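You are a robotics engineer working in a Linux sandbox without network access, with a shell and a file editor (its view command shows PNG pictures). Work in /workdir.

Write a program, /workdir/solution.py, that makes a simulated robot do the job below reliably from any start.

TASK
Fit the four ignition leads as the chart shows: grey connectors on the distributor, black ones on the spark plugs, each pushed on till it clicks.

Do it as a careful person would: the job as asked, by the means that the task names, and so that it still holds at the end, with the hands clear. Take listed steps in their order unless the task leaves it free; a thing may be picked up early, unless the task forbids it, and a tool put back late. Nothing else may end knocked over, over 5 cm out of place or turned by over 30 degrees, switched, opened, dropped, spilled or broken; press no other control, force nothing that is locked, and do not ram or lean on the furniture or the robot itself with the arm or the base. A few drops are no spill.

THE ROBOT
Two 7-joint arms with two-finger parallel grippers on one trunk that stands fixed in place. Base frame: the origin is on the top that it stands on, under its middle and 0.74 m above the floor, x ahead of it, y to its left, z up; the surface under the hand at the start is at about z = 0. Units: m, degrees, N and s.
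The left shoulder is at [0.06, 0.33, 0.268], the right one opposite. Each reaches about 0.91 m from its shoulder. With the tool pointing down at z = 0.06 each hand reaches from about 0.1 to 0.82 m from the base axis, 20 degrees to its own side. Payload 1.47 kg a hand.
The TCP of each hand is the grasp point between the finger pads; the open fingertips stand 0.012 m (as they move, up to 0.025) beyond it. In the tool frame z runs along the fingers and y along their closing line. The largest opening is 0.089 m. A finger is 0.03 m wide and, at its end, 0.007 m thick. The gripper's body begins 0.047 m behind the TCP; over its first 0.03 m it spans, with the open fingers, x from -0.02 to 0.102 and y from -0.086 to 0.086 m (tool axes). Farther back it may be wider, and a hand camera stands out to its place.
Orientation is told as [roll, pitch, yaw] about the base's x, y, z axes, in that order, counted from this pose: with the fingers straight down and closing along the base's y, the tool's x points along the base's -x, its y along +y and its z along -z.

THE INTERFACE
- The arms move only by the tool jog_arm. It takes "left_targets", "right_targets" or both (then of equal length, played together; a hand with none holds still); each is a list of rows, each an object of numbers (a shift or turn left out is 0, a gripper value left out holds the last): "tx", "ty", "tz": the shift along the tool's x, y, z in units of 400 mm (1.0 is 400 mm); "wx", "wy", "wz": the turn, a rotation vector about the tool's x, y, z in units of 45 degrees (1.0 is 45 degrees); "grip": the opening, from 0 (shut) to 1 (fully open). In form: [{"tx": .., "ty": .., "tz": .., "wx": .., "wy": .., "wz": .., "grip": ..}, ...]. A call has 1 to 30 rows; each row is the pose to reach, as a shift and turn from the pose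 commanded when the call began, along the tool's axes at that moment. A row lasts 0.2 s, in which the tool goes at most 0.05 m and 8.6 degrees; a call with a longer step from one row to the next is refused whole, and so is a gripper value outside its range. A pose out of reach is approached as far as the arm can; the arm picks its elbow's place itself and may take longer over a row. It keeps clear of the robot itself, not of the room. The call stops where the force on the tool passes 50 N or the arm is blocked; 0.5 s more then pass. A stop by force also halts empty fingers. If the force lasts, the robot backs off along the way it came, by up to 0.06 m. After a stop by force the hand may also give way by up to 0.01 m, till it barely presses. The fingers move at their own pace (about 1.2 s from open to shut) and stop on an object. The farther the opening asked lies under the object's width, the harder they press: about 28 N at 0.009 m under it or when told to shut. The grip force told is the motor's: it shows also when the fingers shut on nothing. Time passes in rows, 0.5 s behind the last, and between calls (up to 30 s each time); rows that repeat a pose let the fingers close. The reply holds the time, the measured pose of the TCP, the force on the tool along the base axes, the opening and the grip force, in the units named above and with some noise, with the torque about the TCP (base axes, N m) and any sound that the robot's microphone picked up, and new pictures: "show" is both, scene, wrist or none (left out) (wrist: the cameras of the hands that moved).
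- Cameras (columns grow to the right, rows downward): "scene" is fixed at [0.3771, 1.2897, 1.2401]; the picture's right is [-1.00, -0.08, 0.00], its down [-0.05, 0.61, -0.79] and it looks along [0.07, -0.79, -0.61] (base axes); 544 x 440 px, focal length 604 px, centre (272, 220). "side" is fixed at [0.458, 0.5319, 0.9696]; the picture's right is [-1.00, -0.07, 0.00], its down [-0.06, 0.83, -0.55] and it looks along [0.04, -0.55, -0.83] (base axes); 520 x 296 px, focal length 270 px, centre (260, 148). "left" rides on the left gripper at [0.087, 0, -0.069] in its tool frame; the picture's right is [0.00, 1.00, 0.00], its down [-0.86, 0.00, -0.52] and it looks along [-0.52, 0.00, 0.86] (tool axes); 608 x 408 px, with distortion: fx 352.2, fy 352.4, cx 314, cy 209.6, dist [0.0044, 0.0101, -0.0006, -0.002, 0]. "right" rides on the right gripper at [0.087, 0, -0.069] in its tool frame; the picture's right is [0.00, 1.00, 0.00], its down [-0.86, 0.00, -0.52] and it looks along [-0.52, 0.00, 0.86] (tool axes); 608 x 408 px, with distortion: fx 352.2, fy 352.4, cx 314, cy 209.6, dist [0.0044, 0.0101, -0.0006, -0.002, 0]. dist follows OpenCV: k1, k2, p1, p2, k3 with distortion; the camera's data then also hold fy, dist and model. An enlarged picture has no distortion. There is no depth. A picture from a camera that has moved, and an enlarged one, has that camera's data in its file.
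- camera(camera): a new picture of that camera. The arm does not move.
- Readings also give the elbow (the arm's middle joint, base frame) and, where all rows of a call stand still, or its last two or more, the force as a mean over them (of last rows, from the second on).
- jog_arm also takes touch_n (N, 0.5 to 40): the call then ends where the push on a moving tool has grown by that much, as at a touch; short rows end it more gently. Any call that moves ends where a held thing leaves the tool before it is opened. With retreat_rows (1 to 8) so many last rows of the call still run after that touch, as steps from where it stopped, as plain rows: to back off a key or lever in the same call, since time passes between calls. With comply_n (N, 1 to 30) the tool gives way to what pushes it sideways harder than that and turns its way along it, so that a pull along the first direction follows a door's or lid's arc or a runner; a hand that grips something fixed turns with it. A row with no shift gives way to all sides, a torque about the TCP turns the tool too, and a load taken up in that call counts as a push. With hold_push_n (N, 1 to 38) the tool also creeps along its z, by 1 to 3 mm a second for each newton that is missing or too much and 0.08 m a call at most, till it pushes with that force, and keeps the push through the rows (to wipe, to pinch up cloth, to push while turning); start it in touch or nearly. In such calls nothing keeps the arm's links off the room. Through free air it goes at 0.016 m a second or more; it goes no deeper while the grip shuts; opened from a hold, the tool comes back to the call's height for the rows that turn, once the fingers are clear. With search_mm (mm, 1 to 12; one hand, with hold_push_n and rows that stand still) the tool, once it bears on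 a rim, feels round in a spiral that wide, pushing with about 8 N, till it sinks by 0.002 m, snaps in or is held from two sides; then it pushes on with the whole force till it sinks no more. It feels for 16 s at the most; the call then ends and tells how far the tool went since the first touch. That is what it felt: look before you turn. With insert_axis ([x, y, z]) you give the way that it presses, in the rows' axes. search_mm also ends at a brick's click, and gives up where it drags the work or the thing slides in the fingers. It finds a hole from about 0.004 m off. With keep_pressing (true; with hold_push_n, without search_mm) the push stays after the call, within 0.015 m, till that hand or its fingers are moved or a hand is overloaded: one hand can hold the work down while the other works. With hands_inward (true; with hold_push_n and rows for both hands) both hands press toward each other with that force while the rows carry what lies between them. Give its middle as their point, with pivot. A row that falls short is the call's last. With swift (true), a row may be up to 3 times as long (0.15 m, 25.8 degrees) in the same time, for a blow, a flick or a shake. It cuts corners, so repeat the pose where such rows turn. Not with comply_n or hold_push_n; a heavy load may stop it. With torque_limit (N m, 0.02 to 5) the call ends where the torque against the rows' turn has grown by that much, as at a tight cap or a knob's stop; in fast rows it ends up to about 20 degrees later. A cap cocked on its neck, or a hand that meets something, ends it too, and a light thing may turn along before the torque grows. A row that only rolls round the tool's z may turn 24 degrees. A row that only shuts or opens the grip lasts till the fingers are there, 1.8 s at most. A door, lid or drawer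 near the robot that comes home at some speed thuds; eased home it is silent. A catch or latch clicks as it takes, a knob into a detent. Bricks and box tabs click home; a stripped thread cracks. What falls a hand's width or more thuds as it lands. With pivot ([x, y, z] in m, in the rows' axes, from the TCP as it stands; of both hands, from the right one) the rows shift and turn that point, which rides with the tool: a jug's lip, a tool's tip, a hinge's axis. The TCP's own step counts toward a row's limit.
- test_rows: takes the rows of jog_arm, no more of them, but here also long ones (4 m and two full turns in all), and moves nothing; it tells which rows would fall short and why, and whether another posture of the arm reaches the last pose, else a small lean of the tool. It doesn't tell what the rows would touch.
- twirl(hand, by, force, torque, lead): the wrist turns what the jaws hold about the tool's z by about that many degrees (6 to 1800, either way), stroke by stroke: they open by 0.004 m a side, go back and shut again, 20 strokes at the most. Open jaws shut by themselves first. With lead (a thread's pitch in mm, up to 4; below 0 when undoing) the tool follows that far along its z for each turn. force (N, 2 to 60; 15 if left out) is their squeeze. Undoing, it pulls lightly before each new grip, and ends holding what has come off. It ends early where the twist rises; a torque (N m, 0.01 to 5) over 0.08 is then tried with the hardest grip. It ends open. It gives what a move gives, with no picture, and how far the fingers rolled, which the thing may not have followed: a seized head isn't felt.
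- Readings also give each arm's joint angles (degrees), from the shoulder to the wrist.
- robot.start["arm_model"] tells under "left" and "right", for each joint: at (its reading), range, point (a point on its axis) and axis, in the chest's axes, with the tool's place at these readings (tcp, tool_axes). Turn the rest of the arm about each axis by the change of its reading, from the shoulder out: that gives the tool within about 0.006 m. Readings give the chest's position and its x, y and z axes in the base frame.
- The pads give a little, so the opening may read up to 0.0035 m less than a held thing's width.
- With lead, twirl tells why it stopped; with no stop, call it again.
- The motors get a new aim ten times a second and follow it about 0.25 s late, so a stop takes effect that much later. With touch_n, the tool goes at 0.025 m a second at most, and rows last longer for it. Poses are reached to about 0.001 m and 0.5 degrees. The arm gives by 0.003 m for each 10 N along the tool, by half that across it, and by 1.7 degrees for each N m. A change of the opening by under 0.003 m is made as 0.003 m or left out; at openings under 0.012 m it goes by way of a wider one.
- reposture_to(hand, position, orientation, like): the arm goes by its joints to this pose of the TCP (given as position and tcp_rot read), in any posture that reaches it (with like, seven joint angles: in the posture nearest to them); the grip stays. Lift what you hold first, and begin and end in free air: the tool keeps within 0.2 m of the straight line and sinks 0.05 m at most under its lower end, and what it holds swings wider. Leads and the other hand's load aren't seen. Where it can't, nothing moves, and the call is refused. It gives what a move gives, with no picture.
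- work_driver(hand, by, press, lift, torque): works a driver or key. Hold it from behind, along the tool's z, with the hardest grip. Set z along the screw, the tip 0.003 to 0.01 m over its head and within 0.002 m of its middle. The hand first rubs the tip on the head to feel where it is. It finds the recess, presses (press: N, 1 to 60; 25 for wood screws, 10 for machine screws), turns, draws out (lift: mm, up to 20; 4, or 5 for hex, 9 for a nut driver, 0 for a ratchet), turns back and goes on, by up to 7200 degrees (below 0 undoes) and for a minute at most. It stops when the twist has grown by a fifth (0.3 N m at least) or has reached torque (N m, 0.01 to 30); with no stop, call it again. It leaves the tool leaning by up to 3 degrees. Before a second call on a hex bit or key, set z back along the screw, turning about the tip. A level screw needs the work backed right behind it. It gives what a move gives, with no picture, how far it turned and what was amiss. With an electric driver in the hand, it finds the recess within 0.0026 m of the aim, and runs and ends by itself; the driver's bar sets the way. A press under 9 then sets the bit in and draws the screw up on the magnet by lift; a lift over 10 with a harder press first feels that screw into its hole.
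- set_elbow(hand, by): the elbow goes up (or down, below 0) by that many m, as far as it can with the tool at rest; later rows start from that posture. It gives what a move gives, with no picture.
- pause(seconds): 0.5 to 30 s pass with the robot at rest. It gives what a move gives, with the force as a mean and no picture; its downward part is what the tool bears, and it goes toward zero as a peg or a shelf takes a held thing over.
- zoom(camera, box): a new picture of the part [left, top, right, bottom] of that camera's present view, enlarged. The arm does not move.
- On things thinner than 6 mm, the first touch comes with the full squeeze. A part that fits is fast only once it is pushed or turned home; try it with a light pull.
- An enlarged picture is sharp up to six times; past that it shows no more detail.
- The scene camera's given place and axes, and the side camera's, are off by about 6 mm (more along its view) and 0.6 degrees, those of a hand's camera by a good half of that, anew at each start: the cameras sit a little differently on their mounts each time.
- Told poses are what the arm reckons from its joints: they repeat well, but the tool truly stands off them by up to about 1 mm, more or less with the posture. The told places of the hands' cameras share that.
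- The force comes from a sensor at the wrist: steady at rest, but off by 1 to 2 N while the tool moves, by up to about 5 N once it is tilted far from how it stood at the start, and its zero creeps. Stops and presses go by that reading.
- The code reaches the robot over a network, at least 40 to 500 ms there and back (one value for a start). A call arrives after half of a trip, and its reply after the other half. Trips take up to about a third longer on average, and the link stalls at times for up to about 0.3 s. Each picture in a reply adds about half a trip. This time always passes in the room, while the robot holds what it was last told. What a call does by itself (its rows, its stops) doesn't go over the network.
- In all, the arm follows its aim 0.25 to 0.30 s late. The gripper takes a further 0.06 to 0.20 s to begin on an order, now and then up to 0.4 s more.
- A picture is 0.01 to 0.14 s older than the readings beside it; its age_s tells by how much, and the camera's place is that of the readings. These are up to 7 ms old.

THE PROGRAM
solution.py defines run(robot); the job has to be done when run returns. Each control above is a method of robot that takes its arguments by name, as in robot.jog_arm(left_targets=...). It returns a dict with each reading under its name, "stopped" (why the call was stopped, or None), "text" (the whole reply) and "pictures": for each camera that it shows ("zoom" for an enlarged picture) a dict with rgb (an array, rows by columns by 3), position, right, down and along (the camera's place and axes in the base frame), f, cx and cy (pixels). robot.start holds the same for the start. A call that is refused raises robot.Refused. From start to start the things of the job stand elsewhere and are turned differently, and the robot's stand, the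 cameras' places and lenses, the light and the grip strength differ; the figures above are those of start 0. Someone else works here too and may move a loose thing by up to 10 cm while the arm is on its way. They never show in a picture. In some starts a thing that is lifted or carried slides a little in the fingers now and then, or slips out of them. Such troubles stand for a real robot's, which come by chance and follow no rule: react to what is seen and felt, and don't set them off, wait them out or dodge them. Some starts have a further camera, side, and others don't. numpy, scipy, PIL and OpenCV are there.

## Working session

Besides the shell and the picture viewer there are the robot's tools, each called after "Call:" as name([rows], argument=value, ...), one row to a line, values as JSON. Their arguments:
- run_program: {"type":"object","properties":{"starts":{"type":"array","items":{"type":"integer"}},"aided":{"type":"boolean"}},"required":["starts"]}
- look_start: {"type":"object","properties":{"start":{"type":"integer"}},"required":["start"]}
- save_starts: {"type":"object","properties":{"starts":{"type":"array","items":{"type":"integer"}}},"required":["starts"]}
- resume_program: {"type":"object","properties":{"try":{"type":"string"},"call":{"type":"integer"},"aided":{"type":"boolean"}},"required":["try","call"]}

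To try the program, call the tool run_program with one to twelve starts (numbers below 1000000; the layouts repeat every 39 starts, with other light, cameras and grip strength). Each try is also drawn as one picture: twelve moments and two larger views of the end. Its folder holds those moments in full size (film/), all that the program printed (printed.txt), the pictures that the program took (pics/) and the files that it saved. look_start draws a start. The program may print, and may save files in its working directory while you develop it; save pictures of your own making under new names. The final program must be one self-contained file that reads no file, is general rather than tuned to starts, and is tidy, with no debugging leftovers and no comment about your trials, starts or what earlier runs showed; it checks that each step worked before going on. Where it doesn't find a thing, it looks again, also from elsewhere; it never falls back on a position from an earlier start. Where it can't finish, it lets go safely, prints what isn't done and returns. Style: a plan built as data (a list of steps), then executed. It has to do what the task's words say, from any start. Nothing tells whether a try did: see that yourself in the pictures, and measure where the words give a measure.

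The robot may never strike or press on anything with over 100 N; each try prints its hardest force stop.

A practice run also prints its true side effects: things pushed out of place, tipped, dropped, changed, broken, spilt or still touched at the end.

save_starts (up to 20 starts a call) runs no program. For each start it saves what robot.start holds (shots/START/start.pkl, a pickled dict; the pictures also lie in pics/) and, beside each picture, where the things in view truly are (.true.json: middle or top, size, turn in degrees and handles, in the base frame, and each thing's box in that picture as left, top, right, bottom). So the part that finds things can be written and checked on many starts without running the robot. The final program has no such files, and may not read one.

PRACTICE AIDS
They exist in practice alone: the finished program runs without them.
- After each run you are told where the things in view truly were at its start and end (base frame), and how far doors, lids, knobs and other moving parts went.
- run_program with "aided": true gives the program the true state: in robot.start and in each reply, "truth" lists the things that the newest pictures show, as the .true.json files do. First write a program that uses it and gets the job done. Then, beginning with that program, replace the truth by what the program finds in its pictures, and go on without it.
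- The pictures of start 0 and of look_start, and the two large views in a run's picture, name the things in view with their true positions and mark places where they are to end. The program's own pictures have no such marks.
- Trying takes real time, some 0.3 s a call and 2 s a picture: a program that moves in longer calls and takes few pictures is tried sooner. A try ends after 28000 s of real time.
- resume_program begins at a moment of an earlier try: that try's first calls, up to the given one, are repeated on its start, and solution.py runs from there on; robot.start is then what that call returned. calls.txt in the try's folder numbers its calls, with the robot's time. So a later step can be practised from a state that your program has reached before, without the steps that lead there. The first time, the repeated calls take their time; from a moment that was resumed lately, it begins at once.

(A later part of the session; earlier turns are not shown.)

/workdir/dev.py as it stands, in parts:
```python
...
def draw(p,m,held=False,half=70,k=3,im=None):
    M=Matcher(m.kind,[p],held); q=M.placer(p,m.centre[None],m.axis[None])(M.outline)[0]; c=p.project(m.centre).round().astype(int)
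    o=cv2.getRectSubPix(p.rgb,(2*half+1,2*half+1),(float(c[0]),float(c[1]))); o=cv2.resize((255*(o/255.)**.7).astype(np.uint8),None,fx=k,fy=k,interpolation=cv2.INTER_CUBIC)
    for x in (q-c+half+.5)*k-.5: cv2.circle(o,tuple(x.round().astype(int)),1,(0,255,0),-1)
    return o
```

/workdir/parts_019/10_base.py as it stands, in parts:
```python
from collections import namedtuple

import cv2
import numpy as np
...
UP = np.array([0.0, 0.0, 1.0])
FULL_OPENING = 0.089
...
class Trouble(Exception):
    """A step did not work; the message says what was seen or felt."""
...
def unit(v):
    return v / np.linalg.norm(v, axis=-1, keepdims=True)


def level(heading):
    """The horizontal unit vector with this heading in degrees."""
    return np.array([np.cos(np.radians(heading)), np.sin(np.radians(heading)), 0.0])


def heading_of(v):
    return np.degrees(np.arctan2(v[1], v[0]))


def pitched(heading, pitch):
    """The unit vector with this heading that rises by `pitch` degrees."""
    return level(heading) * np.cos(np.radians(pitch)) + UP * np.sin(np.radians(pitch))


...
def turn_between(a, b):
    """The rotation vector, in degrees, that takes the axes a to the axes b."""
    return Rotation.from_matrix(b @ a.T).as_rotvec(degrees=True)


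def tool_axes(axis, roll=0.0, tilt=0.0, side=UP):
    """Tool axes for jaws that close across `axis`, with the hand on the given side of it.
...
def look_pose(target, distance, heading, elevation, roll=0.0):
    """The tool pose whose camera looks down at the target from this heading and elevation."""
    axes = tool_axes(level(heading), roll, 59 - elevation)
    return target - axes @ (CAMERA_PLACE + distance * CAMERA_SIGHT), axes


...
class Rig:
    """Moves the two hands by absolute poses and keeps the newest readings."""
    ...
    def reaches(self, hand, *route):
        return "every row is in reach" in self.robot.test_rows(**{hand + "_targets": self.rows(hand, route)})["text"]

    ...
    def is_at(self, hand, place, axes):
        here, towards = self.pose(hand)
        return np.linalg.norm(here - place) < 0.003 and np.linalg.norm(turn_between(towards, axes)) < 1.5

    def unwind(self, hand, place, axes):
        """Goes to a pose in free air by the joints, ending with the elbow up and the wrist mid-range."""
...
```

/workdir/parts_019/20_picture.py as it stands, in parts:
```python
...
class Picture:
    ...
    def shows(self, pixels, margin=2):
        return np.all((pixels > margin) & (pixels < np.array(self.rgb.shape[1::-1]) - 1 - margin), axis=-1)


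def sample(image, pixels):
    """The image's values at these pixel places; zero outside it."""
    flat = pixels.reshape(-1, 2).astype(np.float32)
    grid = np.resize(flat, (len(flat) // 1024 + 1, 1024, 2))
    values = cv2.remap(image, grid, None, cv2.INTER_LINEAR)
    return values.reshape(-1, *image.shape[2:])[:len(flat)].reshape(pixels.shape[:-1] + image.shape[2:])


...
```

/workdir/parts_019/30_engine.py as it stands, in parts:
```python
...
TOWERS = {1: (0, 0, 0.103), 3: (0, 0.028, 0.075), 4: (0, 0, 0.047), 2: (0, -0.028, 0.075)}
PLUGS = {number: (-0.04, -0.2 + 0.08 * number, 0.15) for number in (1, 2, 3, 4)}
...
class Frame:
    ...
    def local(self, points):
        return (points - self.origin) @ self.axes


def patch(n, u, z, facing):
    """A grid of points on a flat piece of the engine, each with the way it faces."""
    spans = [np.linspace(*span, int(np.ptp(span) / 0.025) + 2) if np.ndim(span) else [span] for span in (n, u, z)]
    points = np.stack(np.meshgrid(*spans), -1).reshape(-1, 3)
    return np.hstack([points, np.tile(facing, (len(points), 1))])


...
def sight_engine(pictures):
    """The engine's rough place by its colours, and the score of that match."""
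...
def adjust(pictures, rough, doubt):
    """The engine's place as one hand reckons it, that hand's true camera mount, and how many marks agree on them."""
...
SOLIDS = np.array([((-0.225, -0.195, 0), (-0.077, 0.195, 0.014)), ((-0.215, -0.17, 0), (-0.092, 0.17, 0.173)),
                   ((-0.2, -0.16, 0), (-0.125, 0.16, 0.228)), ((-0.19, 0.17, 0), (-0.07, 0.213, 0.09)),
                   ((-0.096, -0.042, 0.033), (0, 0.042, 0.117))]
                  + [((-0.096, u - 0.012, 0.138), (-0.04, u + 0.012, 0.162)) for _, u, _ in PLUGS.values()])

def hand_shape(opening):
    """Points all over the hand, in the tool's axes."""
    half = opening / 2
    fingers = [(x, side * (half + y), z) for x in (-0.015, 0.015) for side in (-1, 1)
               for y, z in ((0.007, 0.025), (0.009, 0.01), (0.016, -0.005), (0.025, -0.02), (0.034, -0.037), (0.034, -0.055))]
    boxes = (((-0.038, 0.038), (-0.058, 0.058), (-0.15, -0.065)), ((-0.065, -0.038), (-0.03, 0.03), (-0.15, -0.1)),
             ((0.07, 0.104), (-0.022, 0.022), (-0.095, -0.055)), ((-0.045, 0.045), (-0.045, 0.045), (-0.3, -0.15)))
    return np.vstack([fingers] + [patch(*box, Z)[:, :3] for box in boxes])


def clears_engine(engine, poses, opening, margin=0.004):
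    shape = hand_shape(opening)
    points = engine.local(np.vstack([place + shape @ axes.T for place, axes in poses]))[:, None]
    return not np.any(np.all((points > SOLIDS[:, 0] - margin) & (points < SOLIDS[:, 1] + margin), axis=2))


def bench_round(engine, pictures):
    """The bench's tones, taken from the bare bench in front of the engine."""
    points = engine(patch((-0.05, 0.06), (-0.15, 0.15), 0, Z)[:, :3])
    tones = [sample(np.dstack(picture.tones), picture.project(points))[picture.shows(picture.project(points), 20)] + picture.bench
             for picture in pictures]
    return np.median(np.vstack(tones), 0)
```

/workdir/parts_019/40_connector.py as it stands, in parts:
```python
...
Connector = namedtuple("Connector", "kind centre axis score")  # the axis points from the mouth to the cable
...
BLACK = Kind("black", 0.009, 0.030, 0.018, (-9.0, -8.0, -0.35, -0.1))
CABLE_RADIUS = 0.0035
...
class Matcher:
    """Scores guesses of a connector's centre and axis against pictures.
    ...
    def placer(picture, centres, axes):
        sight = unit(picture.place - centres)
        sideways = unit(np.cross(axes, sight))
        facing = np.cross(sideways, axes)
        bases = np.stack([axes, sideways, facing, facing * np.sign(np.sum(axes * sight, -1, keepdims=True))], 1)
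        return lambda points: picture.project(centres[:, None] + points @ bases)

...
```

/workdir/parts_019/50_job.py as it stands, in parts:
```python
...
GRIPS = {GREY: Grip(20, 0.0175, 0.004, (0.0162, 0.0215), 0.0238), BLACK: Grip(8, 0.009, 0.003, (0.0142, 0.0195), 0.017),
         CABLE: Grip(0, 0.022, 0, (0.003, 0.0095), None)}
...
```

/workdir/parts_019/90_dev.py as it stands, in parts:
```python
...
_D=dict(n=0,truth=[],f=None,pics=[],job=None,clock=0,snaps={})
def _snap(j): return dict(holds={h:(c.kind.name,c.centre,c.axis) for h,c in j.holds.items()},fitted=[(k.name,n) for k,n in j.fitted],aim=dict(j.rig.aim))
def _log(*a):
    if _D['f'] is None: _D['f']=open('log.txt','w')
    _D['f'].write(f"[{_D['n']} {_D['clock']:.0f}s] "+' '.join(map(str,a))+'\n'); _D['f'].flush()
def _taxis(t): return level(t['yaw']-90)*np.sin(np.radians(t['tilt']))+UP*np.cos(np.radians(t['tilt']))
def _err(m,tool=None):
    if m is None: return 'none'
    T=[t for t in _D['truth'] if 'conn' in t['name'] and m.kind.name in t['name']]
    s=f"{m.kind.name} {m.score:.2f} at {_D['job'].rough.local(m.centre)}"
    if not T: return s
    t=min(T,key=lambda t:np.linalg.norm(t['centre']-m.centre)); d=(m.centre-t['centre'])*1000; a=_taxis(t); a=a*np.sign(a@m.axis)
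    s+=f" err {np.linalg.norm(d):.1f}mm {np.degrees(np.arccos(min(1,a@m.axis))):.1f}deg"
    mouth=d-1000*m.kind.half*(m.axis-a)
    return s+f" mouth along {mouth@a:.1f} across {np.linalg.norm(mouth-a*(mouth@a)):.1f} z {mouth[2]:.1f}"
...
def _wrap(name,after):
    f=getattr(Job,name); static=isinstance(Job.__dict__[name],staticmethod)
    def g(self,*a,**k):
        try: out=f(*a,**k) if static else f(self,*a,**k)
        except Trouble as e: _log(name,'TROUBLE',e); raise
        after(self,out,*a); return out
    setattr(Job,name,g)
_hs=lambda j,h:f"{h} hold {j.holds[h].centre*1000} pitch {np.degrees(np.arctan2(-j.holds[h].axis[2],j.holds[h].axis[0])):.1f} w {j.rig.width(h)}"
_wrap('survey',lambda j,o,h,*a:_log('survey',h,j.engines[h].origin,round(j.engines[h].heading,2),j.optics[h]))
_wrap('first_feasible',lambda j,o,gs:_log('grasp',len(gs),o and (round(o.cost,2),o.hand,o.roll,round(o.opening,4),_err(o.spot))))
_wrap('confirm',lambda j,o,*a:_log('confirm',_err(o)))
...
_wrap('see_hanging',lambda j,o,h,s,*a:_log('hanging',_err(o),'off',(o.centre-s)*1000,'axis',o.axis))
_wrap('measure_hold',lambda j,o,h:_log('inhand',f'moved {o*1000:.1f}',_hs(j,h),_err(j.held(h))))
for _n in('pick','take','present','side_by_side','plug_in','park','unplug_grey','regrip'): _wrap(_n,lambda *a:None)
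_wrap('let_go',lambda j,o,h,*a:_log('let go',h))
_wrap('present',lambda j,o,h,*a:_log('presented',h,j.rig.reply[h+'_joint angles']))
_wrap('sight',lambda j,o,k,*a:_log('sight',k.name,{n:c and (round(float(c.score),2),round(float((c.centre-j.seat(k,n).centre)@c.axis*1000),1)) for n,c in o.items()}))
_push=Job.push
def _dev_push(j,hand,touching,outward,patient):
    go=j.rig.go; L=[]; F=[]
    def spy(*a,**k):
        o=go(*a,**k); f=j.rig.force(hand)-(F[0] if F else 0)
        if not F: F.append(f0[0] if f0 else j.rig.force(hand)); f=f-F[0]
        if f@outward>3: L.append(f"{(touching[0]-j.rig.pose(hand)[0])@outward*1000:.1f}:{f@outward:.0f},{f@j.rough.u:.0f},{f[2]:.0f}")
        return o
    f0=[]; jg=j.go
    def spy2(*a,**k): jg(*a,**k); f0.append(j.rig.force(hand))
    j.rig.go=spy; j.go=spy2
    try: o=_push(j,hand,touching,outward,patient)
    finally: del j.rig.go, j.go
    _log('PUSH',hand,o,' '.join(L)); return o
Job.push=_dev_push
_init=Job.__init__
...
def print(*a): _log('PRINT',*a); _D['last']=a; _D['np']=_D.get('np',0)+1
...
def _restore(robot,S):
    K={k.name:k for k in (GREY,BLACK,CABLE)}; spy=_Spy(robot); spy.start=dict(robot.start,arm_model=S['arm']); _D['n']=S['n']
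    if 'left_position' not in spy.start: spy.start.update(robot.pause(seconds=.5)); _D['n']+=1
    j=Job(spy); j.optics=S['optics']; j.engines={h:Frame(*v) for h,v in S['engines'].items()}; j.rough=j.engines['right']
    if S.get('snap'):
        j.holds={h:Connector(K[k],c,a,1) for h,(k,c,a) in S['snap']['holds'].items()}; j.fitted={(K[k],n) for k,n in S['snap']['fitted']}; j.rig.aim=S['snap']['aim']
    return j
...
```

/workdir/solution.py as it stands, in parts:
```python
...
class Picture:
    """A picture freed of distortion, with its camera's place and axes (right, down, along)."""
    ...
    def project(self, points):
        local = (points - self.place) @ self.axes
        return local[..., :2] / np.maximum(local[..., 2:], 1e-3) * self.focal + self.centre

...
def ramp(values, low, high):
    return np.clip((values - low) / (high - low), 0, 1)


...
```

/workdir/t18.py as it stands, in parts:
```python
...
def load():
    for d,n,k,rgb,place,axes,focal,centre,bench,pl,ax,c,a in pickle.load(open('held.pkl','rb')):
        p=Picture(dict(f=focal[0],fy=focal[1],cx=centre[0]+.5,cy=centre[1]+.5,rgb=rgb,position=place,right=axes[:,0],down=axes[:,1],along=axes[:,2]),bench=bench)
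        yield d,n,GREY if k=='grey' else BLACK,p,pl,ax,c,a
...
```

```bash
cd /workdir && cat > t19.py <<'EOF'
from t18 import *
def find_held(picture, expected, tool, W=(1,.5), PR=.03, dbg=None):
    kind, pivot = expected.kind, tool[:, 1]
    across = np.cross(unit(expected.centre - picture.place), pivot)
    bright, warm, _ = picture.tones
    def beside(image, exits, axes, back, radius, gap):
        arc = np.array([(-back, radius * np.cos(a), radius * np.sin(a), 0) for a in np.radians(np.linspace(50, 130, 9))])
        pixels = Matcher.placer(picture, exits, axes)(arc)
        return [sample(image, pixels + (0, step)) for step in (-gap, 0, gap)]
    shifts = np.stack(np.meshgrid(np.arange(-0.018, 0.018, 0.0001), np.arange(-0.003, 0.003, 0.0003)), -1).reshape(-1, 2)
    exits = expected.centre + kind.half * expected.axis + shifts @ [across, pivot]
    cable, _, body = beside(warm, exits, np.tile(expected.axis, (len(exits), 1)), 0, CABLE_RADIUS, 2)
    leaving = np.mean(cable - body, 1)
    swings = np.arange(-45, 45, 0.25)
    axes = Rotation.from_rotvec(swings[:, None] * pivot, degrees=True).apply(expected.axis)
    # the middle keeps its distance from the camera
    ray = unit(exits[np.argmax(leaving)] - picture.place)
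    sight=unit(expected.centre-picture.place)
    exits = picture.place + ray * (((expected.centre + kind.half * axes - picture.place) @ sight) / (ray @ sight))[:, None]
    grooves = []
    for back in (0.017, 0.022):
        above, on, below = beside(bright, exits, axes, back, kind.radius, 2.5)
        grooves.append(np.minimum(np.mean(above - on, 1), np.mean(below - on, 1)))
    grooves=np.min(grooves,0)
    inside, _, outside = beside(picture.light, exits, axes, 2*kind.half, kind.radius, 2)
    rim = np.mean(np.where(outside.min(-1)>2, np.linalg.norm(inside - outside, axis=-1), 0.3), 1)
    centres = exits - kind.half * axes
    slid=(centres-expected.centre)@across
    scores = W[0]*np.tanh(grooves / 0.06) + W[1]*np.tanh(rim / 0.3) - PR * np.log1p((slid / 0.003) ** 2 + (swings / 6) ** 2)
    best = np.argmax(scores)
    if dbg is not None: dbg.append((grooves,rim,scores))
    return Connector(kind, centres[best], axes[best], scores[best]),(leaving.max(),grooves[best],rim[best])
D=list(load())
pit=lambda a:np.degrees(np.arctan2(-a[2],a[0]))
for W in eval(sys.argv[1]):
  E={'grey':[],'black':[]}
  for d,n,K,p,pl,ax,c,a in D:
    g=GRIPS[K]; z=.0093 if K is BLACK else .0205
    if c[2]>.017 and K is BLACK: z=.0195
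    m,f=find_held(p,Connector(K,pl+ax@np.array([-.003,0,z]),ax@np.array([np.cos(np.radians(g.tilt)),0,-np.sin(np.radians(g.tilt))]),1),ax,W[:2],W[2])
    mc,ma=ax.T@(m.centre-pl),ax.T@m.axis; e=((mc-K.half*ma)-(c-K.half*a))*1000
    E[K.name].append((e[0],e[2],pit(ma)-pit(a),m.score,*f))
    if abs(e[2])>3 and len(sys.argv)>2: print(d,n,K.name,'true',(c*1000).round(1),round(pit(a),1),'fit',(mc*1000).round(1),round(pit(ma),1),round(m.score,2),np.round(f,2),e.round(1))
  for k,v in E.items(): v=np.array(v); print(W,k,'med',np.median(v,0).round(2),'mad',(1.48*np.median(abs(v-np.median(v,0)),0)).round(2),'min',v[:,3:].min(0).round(2),(abs(v[:,1])>3).sum())
EOF
python t19.py '[(1,.5,.05)]' v;  python t19.py '[(1,0,.05),(1,1,.05),(1,1,.15),(1,.5,.15)]'
```

```text
start39 66 black true [-2.9  1.3 19.8] 7.9 fit [-8.2 -0.7 14.2] -24.7 0.31 [0.82 0.01 0.3 ] [ -2.9  -2.  -22.2]
start39 67 grey true [-3.8 -0.6 21.5] 23.1 fit [ 3.1 -0.3 26.6] 47.7 0.2 [0.93 0.02 0.05] [11.7  2.6 12.1]
start39 119 black true [-1.9  2.  10.4] 7.8 fit [-4.1 -0.6  8. ] -0.8 0.5 [0.79 0.01 0.53] [-2.5 -2.6 -6.8]
start39 140 black true [-2.   0.8 10.7] 8.2 fit [-3.8 -0.9  8.4] 0.3 0.57 [0.76 0.01 1.38] [-2.  -1.5 -6.4]
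start39 143 black true [-2.2  1.3  9.8] 7.5 fit [-3.9 -0.6  8.3] -0.3 0.69 [0.73 0.01 1.21] [-1.9 -1.9 -5.5]
start39 211 black true [-2.1  1.3  9.6] 7.9 fit [-4.3 -0.6  7.8] -2.0 0.52 [0.79 0.01 0.57] [-2.5 -1.9 -7. ]
start39 231 black true [-1.5  1.8  9.5] 7.6 fit [-4.7 -0.6  7.4] -4.3 0.45 [0.79 0.01 0.3 ] [-3.4 -2.2 -8.3]
start39 251 black true [-1.6  1.7  9.8] 7.8 fit [-3.8 -0.9  8.4] 0.2 0.36 [ 0.78 -0.01  1.23] [-2.5 -2.6 -5.3]
start39 256 black true [-1.5  1.5 10.1] 7.8 fit [-4.2 -0.6  7.9] -2.5 0.51 [0.73 0.01 0.73] [-3.  -2.7 -7.5]
start39 258 black true [-1.9  1.5  9.4] 8.1 fit [-7.5 -0.7  4.2] -27.0 0.4 [0.73 0.01 0.3 ] [ -2.6  -2.9 -23.1]
start43 89 black true [-1.2  1.4 11.1] 7.4 fit [-3.8  0.   8.4] -1.2 0.41 [0.73 0.01 0.3 ] [-2.8 -1.2 -7.2]
start43 92 black true [-0.7  1.2 10.3] 7.0 fit [-0.6  0.3 12.2] 12.2 0.54 [0.8  0.03 0.05] [-0.1  5.2  4.6]
start43 112 black true [-1.4  1.8 10. ] 6.4 fit [-8.1  0.5  3. ] -36.5 0.81 [0.78 0.04 0.3 ] [ -1.6   4.8 -28.1]
start43 132 black true [-1.2  1.3 10.2] 6.8 fit [-0.6 -0.  12.3] 12.5 0.48 [0.76 0.03 0.03] [0.6 4.6 5.1]
start43 152 black true [-1.   1.5 10.5] 7.0 fit [-0.6  0.3 12.3] 12.8 0.72 [0.78 0.05 0.04] [0.3 5.1 4.8]
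start43 172 black true [-1.6  1.8 10. ] 7.3 fit [-8.1  0.2  3.1] -35.8 0.83 [0.77 0.05 0.3 ] [ -1.8   4.7 -28.2]
start43 192 black true [-1.   2.  10.1] 7.2 fit [-8.3  0.5  2.8] -36.8 1.01 [0.81 0.07 0.3 ] [ -2.2   4.9 -28.9]
start43 212 black true [-1.   2.  10.7] 7.3 fit [-8.2  0.5  2.9] -37.0 0.75 [0.78 0.04 0.3 ] [ -2.1   4.8 -29.6]
start43 231 black true [-0.9  2.1 10.2] 6.4 fit [-0.6  0.3 12.2] 12.5 0.78 [0.78 0.06 0.03] [0.  4.8 5.2]
start43 253 black true [-0.7  2.  10. ] 6.6 fit [-8.2  0.5  3. ] -36.0 0.61 [0.76 0.03 0.3 ] [ -2.7   5.2 -28.1]
start43 271 black true [-1.4  1.5 10.8] 5.7 fit [-8.3  0.5  2.8] -37.0 0.55 [0.77 0.02 0.3 ] [ -1.1   1.9 -29. ]
start43 272 grey true [-0.7 -0.6 18.6] 20.5 fit [ 3.6 -0.3 27.4] 47.8 0.5 [0.87 0.02 0.29] [ 9.5 -1.  16.6]
start43 305 grey true [-0.8 -0.1 18.9] -45.5 fit [15.   0.3 39.5] 60.7 0.67 [0.8  0.04 0.22] [17.6 11.5 49.9]
start43 399 black true [-0.1  1.5  9.6] 8.0 fit [-2.8  0.   9.5] 2.0 0.55 [0.74 0.01 0.45] [-3.  -1.5 -3.3]
start43 465 black true [1.2 2.  9.6] 7.8 fit [-7.5 -0.2  3.8] -28.0 0.52 [0.72 0.02 0.3 ] [ -5.5  -2.4 -23.9]
start43 486 black true [0.6 1.8 9.6] 7.7 fit [-3.6 -0.3  8.5] -1.3 0.72 [0.7  0.03 0.3 ] [-4.5 -1.4 -5.7]
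start43 509 black true [0.9 1.1 9.8] 7.2 fit [-4.1 -0.3  8. ] -4.5 0.36 [0.68 0.   0.3 ] [-5.2 -1.5 -8. ]
start43 579 black true [-0.4  2.3 11.1] 7.8 fit [-3.   0.   9.3] 2.2 0.83 [0.74 0.03 0.49] [-2.8 -1.9 -4.7]
start43 599 black true [-0.6  1.3 11.3] 8.1 fit [-2.8  0.   9.6] 3.5 0.46 [ 0.73 -0.    0.72] [-2.4 -1.2 -4.1]
start43 604 black true [-0.3  2.1 11.2] 7.6 fit [11.8 -0.  27.4] 51.0 0.81 [0.65 0.06 0.2 ] [23.  -1.9 35.5]
start43 673 black true [-0.   1.5 11.3] 8.3 fit [-2.6  0.3  9.8] 4.3 0.48 [0.72 0.   0.5 ] [-2.8 -1.3 -3.6]
start43 695 black true [-0.5  1.8 10.6] 8.6 fit [-2.8  0.3  9.6] 3.3 0.45 [ 0.75 -0.    0.75] [-2.5 -1.3 -3.8]
start53 420 grey true [-4.2  0.3 17.2] 32.7 fit [-13.2  -0.9  10.1] -7.7 0.59 [0.71 0.03 0.3 ] [-12.   -0.5 -20.7]
start57 70 black true [-1.8  1.1 10.9] 7.3 fit [-6.5 -0.1  5.5] -23.3 0.44 [0.81 0.01 0.3 ] [ -2.5  -1.2 -21. ]
start57 92 black true [-2.1  0.8 11.8] 7.2 fit [-4.3 -0.4  7.8] -7.3 0.36 [ 0.79 -0.    0.77] [ -2.2  -1.2 -11.5]
start57 95 black true [-2.6  0.5 10.8] 7.8 fit [-2.3 -0.3 10.1] 3.0 0.64 [0.77 0.01 0.68] [ 0.1 -0.8 -3.2]
start57 154 black true [-2.8  0.7 19.5] 7.9 fit [10.3 -0.2 32.3] 47.2 0.27 [0.78 0.02 0.12] [22.4 -0.8 30.7]
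start57 188 grey true [ 2.6 -0.8 20.8] -7.2 fit [ 7.7 -0.3 31.4] 30.0 -0.14 [ 0.96 -0.01  0.13] [ 7.6 -0.3 23. ]
start57 189 black true [-2.1  0.7 10.7] 8.1 fit [-4.6  0.3  7.6] -9.7 0.56 [0.73 0.01 0.75] [ -2.4  -2.5 -12.5]
start57 217 black true [-2.3  0.6 10.4] 6.8 fit [-4.6 -0.   7.6] -10.0 0.3 [ 0.75 -0.    0.57] [ -2.1  -1.7 -11.5]
start57 349 black true [-2.7  0.3 10.5] 8.2 fit [-3.2 -0.   9.1] 2.0 0.31 [ 0.78 -0.01  0.91] [-0.8 -0.1 -4.6]
start57 422 grey true [-1.5 -0.4 21.8] 19.6 fit [ 0.3  0.3 23.8] 28.5 0.42 [0.9  0.   0.95] [ 3.  -0.2  4.9]
start57 443 black true [-1.5  0.3 10.3] 7.3 fit [-6.4 -0.1  5.6] -22.0 0.51 [0.79 0.02 0.3 ] [ -3.   -0.2 -19.7]
start57 467 black true [-2.4  0.7 10.7] 7.7 fit [-3.2 -0.   9.1] -1.0 0.66 [0.8  0.02 0.45] [-1.1 -0.6 -6.1]
start57 490 black true [-1.4  0.9 11.4] 7.8 fit [ 3.6 -0.3 16.5] 23.5 0.43 [0.65 0.02 0.13] [ 7.2 -0.8 13. ]
start57 492 black true [-1.4  0.2 10.8] 7.3 fit [-5.5 -0.4  6.6] -18.8 0.67 [0.64 0.03 0.3 ] [ -2.7  -0.7 -17.7]
start65 373 black true [-3.8 -0.6 11.7] 7.2 fit [-2.9 -0.3  9.5] 4.7 0.39 [ 0.78 -0.01  0.76] [ 0.8  0.5 -3.4]
(1, 0.5, 0.05) grey med [-0.96 -0.81 -2.25  0.63  0.85  0.02  0.55] mad [1.62 0.97 1.29 0.5  0.08 0.03 0.4 ] min [-0.14  0.71 -0.02  0.05] 6
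(1, 0.5, 0.05) black med [ 0.1  -0.69 -1.13  0.64  0.75  0.02  0.4 ] mad [3.08 3.81 4.68 0.3  0.06 0.02 0.21] min [ 0.21  0.58 -0.01  0.03] 41
(1, 0, 0.05) grey med [-0.04 -0.79 -2.25  0.21  0.85  0.02  0.49] mad [2.05 1.49 1.58 0.4  0.08 0.02 0.48] min [-0.3   0.71 -0.01  0.02] 15
(1, 0, 0.05) black med [1.09 0.65 1.3  0.34 0.75 0.02 0.28] mad [1.72 2.8  3.97 0.33 0.06 0.02 0.31] min [-0.18  0.58 -0.01  0.02] 36
(1, 1, 0.05) grey med [-0.99 -0.91 -2.26  1.1   0.85  0.02  0.64] mad [1.57 0.97 1.3  0.54 0.08 0.04 0.33] min [ 0.28  0.71 -0.03  0.22] 6
(1, 1, 0.05) black med [ 0.07 -0.86 -2.01  1.01  0.75  0.01  0.48] mad [3.13 3.45 4.97 0.3  0.06 0.02 0.25] min [ 0.51  0.58 -0.02  0.04] 40
(1, 1, 0.15) grey med [-1.05 -0.81 -2.45  1.06  0.85  0.01  0.64] mad [1.48 0.91 0.99 0.56 0.08 0.03 0.35] min [-0.1   0.71 -0.04  0.22] 2
(1, 1, 0.15) black med [ 0.29 -0.58 -0.88  0.91  0.75  0.01  0.5 ] mad [2.71 2.14 3.18 0.32 0.06 0.02 0.22] min [ 0.42  0.58 -0.04  0.03] 29
(1, 0.5, 0.15) grey med [-0.99 -0.81 -2.26  0.58  0.85  0.01  0.59] mad [1.58 0.91 1.15 0.51 0.08 0.03 0.34] min [-0.48  0.71 -0.03  0.13] 3
(1, 0.5, 0.15) black med [ 0.43 -0.35 -0.18  0.54  0.75  0.02  0.45] mad [2.43 2.59 3.03 0.31 0.06 0.03 0.22] min [ 0.05  0.58 -0.02  0.02] 31
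```

```bash
cd /workdir && cat > t19.py <<'EOF'
from t18 import *
def find_held(picture, expected, tool, W=(1,.5), PR=.03, dbg=None):
    kind, pivot = expected.kind, tool[:, 1]
    sight = unit(expected.centre - picture.place)
    across = np.cross(sight, pivot)
    def step(ends, axes, radius):
        arc = np.array([(0, radius * np.cos(a), radius * np.sin(a), 0) for a in np.radians(np.linspace(50, 130, 9))])
        pixels = Matcher.placer(picture, ends, axes)(arc)
        tones = np.dstack(picture.tones)
        return sample(tones, pixels - (0, 2)) - sample(tones, pixels + (0, 2)), picture.shows(pixels, 6)
    shifts = np.arange(-0.02, 0.02, 0.0001)
    exits = expected.centre + kind.half * expected.axis + shifts[:, None] * across
    reddening = step(exits, np.tile(expected.axis, (len(exits), 1)), CABLE_RADIUS)[0][..., 1].mean(1)
    best = np.argmax(reddening)
    swings = np.arange(-60, 60, 0.25)
    axes = Rotation.from_rotvec(swings[:, None] * pivot, degrees=True).apply(expected.axis)
    ray = unit(exits[best] - picture.place)
    centres = picture.place + ray * ((expected.centre + kind.half * axes - picture.place) @ sight / (ray @ sight))[:, None] - kind.half * axes
    change, shown = step(centres - kind.half * axes, axes, kind.radius)
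    rim = np.where(shown, np.tanh(np.linalg.norm(change * [W[0], 1, 1], axis=-1) / W[1]), 0.5).mean(1)
    slid=(centres - expected.centre) @ across
    leeway = abs(shifts[best]) + W[3]
    scores = rim - PR*(((slid-shifts[best]/2) / leeway) ** 2)
    b = np.argmax(scores)
    return Connector(kind, centres[b], axes[b], scores[b]),(reddening[best],shifts[best]*1000,rim[b])
D=list(load())
pit=lambda a:np.degrees(np.arctan2(-a[2],a[0]))
for W in eval(sys.argv[1]):
  E={'grey':[],'black':[]}
  for d,n,K,p,pl,ax,c,a in D:
    g=GRIPS[K]; z=.0093 if K is BLACK else .0205
    if c[2]>.017 and K is BLACK: z=.0195
    m,f=find_held(p,Connector(K,pl+ax@np.array([-.003,0,z]),ax@np.array([np.cos(np.radians(g.tilt)),0,-np.sin(np.radians(g.tilt))]),1),ax,W,W[2])
    mc,ma=ax.T@(m.centre-pl),ax.T@m.axis; e=((mc-K.half*ma)-(c-K.half*a))*1000
    E[K.name].append((e[0],e[2],pit(ma)-pit(a),m.score,*f))
    if abs(e[2])>3 and len(sys.argv)>2: print(d,n,K.name,'true',(c*1000).round(1),round(pit(a),1),'fit',(mc*1000).round(1),round(pit(ma),1),round(m.score,2),np.round(f,2),e.round(1))
  for k,v in E.items(): v=np.array(v); print(W,k,'med',np.median(v,0).round(2),'mad',(1.48*np.median(abs(v-np.median(v,0)),0)).round(2),'min',v[:,3:].min(0).round(2),(abs(v[:,1])>3).sum())
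EOF
python t19.py '[(.3,.2,1,.002)]' v;  python t19.py '[(.3,.2,.4,.002),(.3,.2,2,.002),(.6,.3,1,.002),(.15,.15,1,.002),(.3,.2,100,.002)]'
```

```text
start39 140 black true [-2.   0.8 10.7] 8.2 fit [-3.6  0.   8.6] 1.0 0.25 [ 0.69 -1.6   0.48] [-1.9 -0.6 -5.9]
start43 89 black true [-1.2  1.4 11.1] 7.4 fit [-2.6  0.   9.7] 3.8 0.48 [ 0.73 -2.2   0.5 ] [-1.6 -1.2 -3.2]
start43 305 grey true [-0.8 -0.1 18.9] -45.5 fit [ 0.8 -0.  24.5] -10.2 0.08 [  0.8  -12.4    0.08] [-6.5 11.2 13.9]
start43 695 black true [-0.5  1.8 10.6] 8.6 fit [-2.6  0.   9.7] 3.8 0.48 [ 0.75 -2.2   0.5 ] [-2.4 -1.6 -3.4]
start53 84 black true [-4.5  0.2 10.7] 8.1 fit [-3.3 -0.   8.9] 2.5 0.42 [ 0.79 -1.6   0.55] [ 0.9 -0.1 -4.6]
start53 286 black true [-4.7  0.2 11.4] 7.0 fit [-2.8 -0.   9.5] 2.7 0.52 [ 0.77 -2.2   0.56] [ 1.6 -0.1 -4.2]
start57 95 black true [-2.6  0.5 10.8] 7.8 fit [-2.2 -0.  10.1] 3.2 0.54 [ 0.77 -2.8   0.55] [ 0.1 -0.5 -3. ]
(0.3, 0.2, 1, 0.002) grey med [-0.92 -0.66 -1.94  0.95  0.81 -0.9   0.96] mad [1.3  0.74 0.94 0.06 0.08 2.07 0.05] min [  0.08   0.54 -12.4    0.08] 1
(0.3, 0.2, 1, 0.002) black med [ 0.26 -0.14 -0.58  0.66  0.74 -1.9   0.69] mad [2.25 0.92 1.01 0.26 0.06 0.59 0.28] min [ 0.24  0.55 -3.6   0.31] 6
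(0.3, 0.2, 0.4, 0.002) grey med [-0.94 -0.75 -2.07  0.96  0.81 -0.9   0.96] mad [1.3  0.71 0.92 0.05 0.08 2.07 0.05] min [  0.08   0.54 -12.4    0.08] 1
(0.3, 0.2, 0.4, 0.002) black med [ 0.3  -0.08 -0.57  0.69  0.74 -1.9   0.69] mad [2.22 0.88 1.03 0.28 0.06 0.59 0.28] min [ 0.31  0.55 -3.6   0.36] 8
(0.3, 0.2, 2, 0.002) grey med [-0.9  -0.57 -1.82  0.95  0.81 -0.9   0.96] mad [1.34 0.72 0.89 0.07 0.08 2.07 0.05] min [  0.08   0.54 -12.4    0.08] 1
(0.3, 0.2, 2, 0.002) black med [ 0.26 -0.21 -0.7   0.63  0.74 -1.9   0.69] mad [2.16 0.95 1.02 0.22 0.06 0.59 0.28] min [ 0.17  0.55 -3.6   0.23] 7
(0.6, 0.3, 1, 0.002) grey med [-0.94 -0.66 -2.07  0.89  0.81 -0.9   0.92] mad [1.22 0.66 0.77 0.12 0.08 2.07 0.11] min [  0.07   0.54 -12.4    0.07] 1
(0.6, 0.3, 1, 0.002) black med [ 0.26 -0.15 -0.38  0.7   0.74 -1.9   0.74] mad [2.27 0.87 0.99 0.25 0.06 0.59 0.29] min [ 0.27  0.55 -3.6   0.37] 6
(0.15, 0.15, 1, 0.002) grey med [-0.9  -0.7  -1.82  0.97  0.81 -0.9   0.99] mad [1.34 0.77 0.92 0.04 0.08 2.07 0.02] min [  0.09   0.54 -12.4    0.1 ] 1
(0.15, 0.15, 1, 0.002) black med [ 0.3  -0.08 -0.8   0.64  0.74 -1.9   0.68] mad [2.05 0.99 1.19 0.26 0.06 0.59 0.28] min [ 0.19  0.55 -3.6   0.26] 11
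(0.3, 0.2, 100, 0.002) grey med [-0.82 -0.79 -1.55  0.91  0.81 -0.9   0.92] mad [1.51 0.9  1.12 0.11 0.08 2.07 0.1 ] min [  0.07   0.54 -12.4    0.07] 2
(0.3, 0.2, 100, 0.002) black med [-0.33 -1.55 -1.97  0.42  0.74 -1.9   0.44] mad [2.43 1.11 1.05 0.11 0.06 0.59 0.1 ] min [ 0.07  0.55 -3.6   0.08] 6
```

```bash
cd /workdir && sed -i 's|shifts\[best\]/2) / leeway|shifts[best]) / leeway|' t19.py && python t19.py '[(.6,.3,.6,.002)]' v;  python t19.py '[(.6,.3,.3,.002),(.6,.3,1,.002),(.6,.3,.6,.001),(.6,.3,.3,.001),(.6,.3,100,.001)]'
```

```text
start43 89 black true [-1.2  1.4 11.1] 7.4 fit [-2.6  0.   9.7] 3.8 0.41 [ 0.73 -2.2   0.5 ] [-1.6 -1.2 -3.2]
start43 305 grey true [-0.8 -0.1 18.9] -45.5 fit [ 6.4  0.  30.4] 24.2 0.1 [  0.8 -12.4   0.1] [ 0.6 11.2 31.6]
start43 695 black true [-0.5  1.8 10.6] 8.6 fit [-2.6  0.   9.7] 3.8 0.41 [ 0.75 -2.2   0.5 ] [-2.4 -1.6 -3.4]
start53 420 grey true [-4.2  0.3 17.2] 32.7 fit [-8.1  0.  15.2] 19.3 0.96 [0.54 7.1  0.96] [-6.   0.4 -6.2]
(0.6, 0.3, 0.6, 0.002) grey med [-0.91 -0.66 -2.08  0.88  0.81 -0.9   0.92] mad [1.31 0.66 0.89 0.12 0.08 2.07 0.11] min [  0.1    0.54 -12.4    0.1 ] 2
(0.6, 0.3, 0.6, 0.002) black med [ 0.39  0.04 -0.18  0.73  0.74 -1.9   0.74] mad [2.17 0.7  0.79 0.31 0.06 0.59 0.3 ] min [ 0.25  0.55 -3.6   0.25] 2
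(0.6, 0.3, 0.3, 0.002) grey med [-0.91 -0.73 -2.14  0.89  0.81 -0.9   0.92] mad [1.34 0.69 0.94 0.12 0.08 2.07 0.11] min [  0.3    0.54 -12.4    0.54] 2
(0.6, 0.3, 0.3, 0.002) black med [ 0.47  0.04 -0.18  0.74  0.74 -1.9   0.74] mad [2.13 0.7  0.95 0.3  0.06 0.59 0.28] min [ 0.35  0.55 -3.6   0.37] 4
(0.6, 0.3, 1, 0.002) grey med [-0.91 -0.61 -1.98  0.87  0.81 -0.9   0.92] mad [1.31 0.66 0.89 0.13 0.08 2.07 0.11] min [  0.09   0.54 -12.4    0.1 ] 2
(0.6, 0.3, 1, 0.002) black med [ 0.29  0.04 -0.13  0.72  0.74 -1.9   0.74] mad [2.25 0.71 0.76 0.31 0.06 0.59 0.3 ] min [ 0.25  0.55 -3.6   0.25] 2
(0.6, 0.3, 0.6, 0.001) grey med [-0.97 -0.61 -1.99  0.87  0.81 -0.9   0.92] mad [1.33 0.66 0.87 0.13 0.08 2.07 0.11] min [  0.1    0.54 -12.4    0.1 ] 2
(0.6, 0.3, 0.6, 0.001) black med [ 0.29  0.04 -0.13  0.72  0.74 -1.9   0.74] mad [2.25 0.71 0.72 0.29 0.06 0.59 0.3 ] min [ 0.25  0.55 -3.6   0.25] 2
(0.6, 0.3, 0.3, 0.001) grey med [-0.91 -0.66 -2.12  0.88  0.81 -0.9   0.92] mad [1.31 0.66 0.91 0.12 0.08 2.07 0.11] min [  0.27   0.54 -12.4    0.54] 2
(0.6, 0.3, 0.3, 0.001) black med [ 0.39  0.04 -0.18  0.73  0.74 -1.9   0.74] mad [2.17 0.7  0.79 0.3  0.06 0.59 0.3 ] min [ 0.25  0.55 -3.6   0.25] 2
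(0.6, 0.3, 100, 0.001) grey med [-0.71 -0.15 -0.37  0.48  0.81 -0.9   0.59] mad [1.19 1.28 2.02 0.43 0.08 2.07 0.41] min [  0.06   0.54 -12.4    0.06] 5
(0.6, 0.3, 100, 0.001) black med [ 0.51  0.36  0.24  0.59  0.74 -1.9   0.61] mad [2.11 0.79 0.57 0.33 0.06 0.59 0.37] min [ 0.1   0.55 -3.6   0.1 ] 1
```

```bash
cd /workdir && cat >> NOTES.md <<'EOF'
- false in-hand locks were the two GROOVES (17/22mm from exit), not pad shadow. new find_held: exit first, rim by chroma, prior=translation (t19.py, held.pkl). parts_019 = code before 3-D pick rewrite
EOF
cat > parts/40_connector.py <<'EOF'


# ---------------------------------------------------------------- the connectors

Kind = namedtuple("Kind", "name radius half shoulder brightness")
Connector = namedtuple("Connector", "kind centre axis score")  # the axis points from the mouth to the cable
GREY = Kind("grey connector", 0.010, 0.020, 0.008, (-0.85, -0.5, 0.5, 0.9))
BLACK = Kind("black connector", 0.009, 0.030, 0.018, (-9.0, -8.0, -0.35, -0.1))
CABLE = Kind("cable", 0.0035, None, None, None)
GOOD_MATCH = 0.62
LEVEL, IN_SPACE = (0.002 * np.eye(3)[:2], 0.08 * UP[None]), (0.003 * np.eye(3), 0.12 * np.eye(3))  # shifts and swings
ALL_WAYS = np.array([pitched(137.5 * index, np.degrees(np.arcsin(z))) for index, z in enumerate(np.linspace(-0.997, 0.997, 300))])


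def redness(picture):
    return ramp(picture.tones[1], 0.55, 0.95)


def likeness(picture, kind):
    """How much each pixel looks like this kind of connector."""
    bright, warm, blue = picture.tones
    return (ramp(-np.hypot(warm - 0.2, blue + 0.38), -0.3, -0.16)
            * ramp(bright, *kind.brightness[:2]) * (1 - ramp(bright, *kind.brightness[2:])))


def clutter(picture):
    """How unlike the bare bench each pixel is."""
    bright, warm, blue = picture.tones
    return np.maximum(ramp(np.hypot(warm, blue), 0.24, 0.34), ramp(-bright, 0.8, 1.0))


def placer(picture, centres, axes):
    """A function that gives the pixels of model points for each guess of a round thing's centre and axis.

    Model points are given along the axis, sideways in the picture, towards the camera, and towards
    that side of the mouth's rim which stands out against the background.
    """
    sight = unit(picture.place - centres)
    sideways = unit(np.cross(axes, sight))
    facing = np.cross(sideways, axes)
    bases = np.stack([axes, sideways, facing, facing * np.sign(np.sum(axes * sight, -1, keepdims=True))], 1)
    return lambda points: picture.project(centres[:, None] + points @ bases)


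class Matcher:
    """Scores guesses of a connector's centre and axis against pictures."""

    def __init__(self, kind, pictures):
        self.kind = kind
        self.views = [(picture, likeness(picture, kind), redness(picture)) for picture in pictures]
        half, radius = kind.half, kind.radius

        def girth(s):
            return np.interp(s, [kind.shoulder, half], [radius, 0.004])

        self.body = np.array([(s, 0.5 * side * girth(s), 0.8 * girth(s), 0)
                              for s in np.linspace(0.004 - half, half - 0.004, 7) for side in (-1, 0, 1)])
        self.cable = np.array([(half + s, 0.0015 * side, 0, 0) for s in (0.002, 0.004, 0.008, 0.012) for side in (-1, 1)])
        self.beside = np.array([(half + s, 0.007 * side, 0, 0) for side in (-1, 1) for s in (0.001, 0.005)])
        # Each outline point comes with the way that leads out of the connector there.
        outline = [((-half, radius * np.cos(a), 0, radius * np.sin(a)), (-1, np.cos(a), 0, np.sin(a)))
                   for a in np.radians(np.linspace(45, 135, 7))]
        outline += [((half, CABLE.radius * np.cos(a), CABLE.radius * np.sin(a), 0), (1, -0.5 * np.cos(a), -1, 0))
                    for a in np.radians([60, 80, 100, 120])]
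        outline += [((s, side * girth(s), 0, 0), (0.4 * (s > kind.shoulder), side, 0, 0))
                    for s in np.linspace(0.002 - half, half - 0.003, 9) for side in (-1, 1)]
        outline += [((half + s, side * CABLE.radius, 0, 0), (0, side, 0, 0)) for s in (0.003, 0.007) for side in (-1, 1)]
        self.outline, self.outward = np.array(outline).transpose(1, 0, 2)

    def rough(self, centres, axes):
        """Whether the body has its colour and the red cable comes out of its end."""
        total = 1
        for picture, like, red in self.views:
            place = placer(picture, centres, axes)
            total = total * sample(like, place(self.body[1::3])).mean(1) * sample(red, place(self.cable[::3])).mean(1)
        return total

    def fine(self, centres, axes):
        """The same, and whether the cable is thin and the outline stands out; near 1 for a good match."""
        total = 1
        for picture, like, red in self.views:
            place = placer(picture, centres, axes)
            edge = place(self.outline)
            across = 1.3 * unit(place(self.outline + 0.001 * self.outward) - edge + 1e-9)
            step = np.linalg.norm(sample(picture.light, edge - across) - sample(picture.light, edge + across), axis=-1)
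            step = np.where(picture.shows(edge, 4), step, 0.15)
            terms = [sample(like, place(self.body)), sample(red, place(self.cable)), 1 - 0.6 * sample(red, place(self.beside))]
            total = total * 1.4 * np.mean(step / (step + 0.25), 1) * np.prod([0.15 + 0.85 * term.mean(1) for term in terms], 0)
        return total ** (1 / len(self.views))

    def refine(self, centre, axis, shifts, swings):
        """Climbs to the best match nearby, shifting and swinging only along the given vectors."""
        chance = np.random.default_rng(0)
        for size in 0.78 ** np.arange(14):
            centres = centre + size * chance.normal(size=(200, len(shifts))) @ shifts
            axes = unit(axis + np.cross(size * chance.normal(size=(200, len(swings))) @ swings, axis))
            best = np.argsort(-self.fine(centres, axes))[:8]
            centre, axis = centres[best].mean(0), unit(axes[best].mean(0))
        return Connector(self.kind, centre, axis, float(self.fine(centre[None], axis[None])[0]))

    def settle(self, centre, axis):
        """The best match nearby; one that lies flat on the bench is preferred."""
        free = self.refine(centre, axis, *IN_SPACE)
        if free.centre[2] > self.kind.radius + 0.008:
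            return free
        flat = self.refine(np.r_[free.centre[:2], self.kind.radius], level(heading_of(free.axis)), *LEVEL)
        return free if free.score > flat.score + 0.04 else flat

    def search(self, exits):
        """Tries all axes at each place where the cable may come out; gives the good matches, best first."""
        centres = (exits[:, None] - ALL_WAYS * (self.kind.half + 0.001)).reshape(-1, 3)
        axes = np.tile(ALL_WAYS, (len(exits), 1))
        likely = np.argsort(-self.rough(centres, axes))[:12000]
        centres, axes, found = centres[likely], axes[likely], []
        scores = self.fine(centres, axes)
        while len(found) < 6 and scores.max() > 0.25:
            best = np.argmax(scores)
            found.append(self.settle(centres[best], axes[best]))
            scores[np.linalg.norm(centres - centres[best], axis=1) < 0.015] = 0
        return sorted((match for match in found if match.score > GOOD_MATCH), key=lambda match: -match.score)


def cable_ends(picture, kind):
    """Marks the red pixels next to the colour of this kind of connector."""
    near = cv2.dilate(cv2.blur(likeness(picture, kind), (3, 3)), np.ones((9, 9)))
    return np.float32(redness(picture) * near > 0.4)


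def find_connectors(pictures, kind, near, reach, lowest=-0.005):
    """The connectors of this kind within `reach` of a place that at least two of the pictures show."""
    found = []
    for first, *others in [pictures, *combinations(pictures, 2)]:
        rays = first.rays(2.0 * np.argwhere(cable_ends(first, kind)[::2, ::2])[:, ::-1])
        depths = np.linalg.norm(near - first.place) + np.arange(-reach, reach, 0.004)
        exits = (first.place + rays[:, None] * depths[:, None]).reshape(-1, 3)
        exits = exits[(np.linalg.norm(exits - near, axis=1) < reach) & (exits[:, 2] > lowest)]
        for picture in others:
            exits = exits[sample(cable_ends(picture, kind), picture.project(exits)) > 0.5]
        for known in found:
            exits = exits[np.linalg.norm(exits - known.centre - kind.half * known.axis, axis=1) > 0.016]
        for match in Matcher(kind, [first, *others]).search(exits[::len(exits) // 1500 + 1]) if len(exits) else ():
            if all(np.linalg.norm(match.centre - known.centre) > 0.016 for known in found):
                found.append(match)
    return found


def find_held(picture, expected, closing):
    """Where a connector sits between the fingers now, or None; it can only have slid or swung in their plane."""
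    kind, tones = expected.kind, np.dstack(picture.tones)
    sight = unit(expected.centre - picture.place)
    across = np.cross(sight, closing)

    def steps(ends, axes, radius):
        arc = np.array([(0, radius * np.cos(a), radius * np.sin(a), 0) for a in np.radians(np.linspace(50, 130, 9))])
        pixels = placer(picture, ends, axes)(arc)
        return sample(tones, pixels - (0, 2)) - sample(tones, pixels + (0, 2)), picture.shows(pixels, 6)

    # The place where the red cable begins is plain to see; the mouth's rim then tells a slide from a swing.
    shifts = np.arange(-0.02, 0.02, 0.0001)
    exits = expected.centre + kind.half * expected.axis + shifts[:, None] * across
    reddening = steps(exits, np.tile(expected.axis, (len(exits), 1)), CABLE.radius)[0][..., 1].mean(1)
    if reddening.max() < 0.25:
        return None
    shift, ray = shifts[np.argmax(reddening)], unit(exits[np.argmax(reddening)] - picture.place)
    axes = Rotation.from_rotvec(np.arange(-60, 60, 0.25)[:, None] * closing, degrees=True).apply(expected.axis)
    distances = (expected.centre + kind.half * axes - picture.place) @ sight / (ray @ sight)
    centres = picture.place + distances[:, None] * ray - kind.half * axes
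    change, shown = steps(centres - kind.half * axes, axes, kind.radius)
    scores = np.where(shown, np.tanh(np.linalg.norm(change / (0.5, 0.3, 0.3), axis=-1)), 0.5).mean(1)
    scores -= 0.5 * (((centres - expected.centre) @ across - shift) / (abs(shift) + 0.001)) ** 2
    return Connector(kind, centres[np.argmax(scores)], axes[np.argmax(scores)], scores.max())


def trace_cable(pictures, connector, length):
    """Points, 5 mm apart, along the cable that leaves a connector, as far as the pictures show it."""
    ridges = [cv2.GaussianBlur(redness(picture), (0, 0), 1.5) for picture in pictures]
    chance = np.random.default_rng(0)
    paths = connector.centre + connector.kind.half * connector.axis + np.array([[[-0.005], [0]]]) * connector.axis
    totals, misses = np.zeros(1), 0
    while paths.shape[1] * 0.005 < length and misses < 3:
        parents = np.arange(4000) % len(paths)
        ahead = unit(paths[parents, -1] - paths[parents, -2])
        ways = unit(ahead + chance.normal(0, 0.15, ahead.shape))
        points = paths[parents, -1] + 0.005 * ways
        fits = np.array([sample(ridge, picture.project(points)) for picture, ridge in zip(pictures, ridges)])
        totals = totals[parents] + fits.mean(0) - 3 * np.sum((ways - ahead) ** 2, 1) - 300 * np.maximum(0, 0.003 - points[:, 2])
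        best = np.argsort(-totals)[:100]
        paths, totals = np.concatenate([paths[parents[best]], points[best, None]], 1), totals[best]
        misses = misses + 1 if fits[:, best[0]].min() < 0.3 else 0
    return paths[0, 1:paths.shape[1] - misses]


def room_beside(views, spot, axes):
    """The free gap on the tighter side of a thing for fingers that come along these tool axes.

    `views` holds pictures with maps of what is in the way: space is free where any of them looks through it.
    """
    gaps = np.arange(0.003, 0.02, 0.001)
    x, side, z, gap = np.meshgrid(np.linspace(-0.015, 0.017, 9), (-1, 1), np.arange(-0.05, 0.01, 0.003), gaps)
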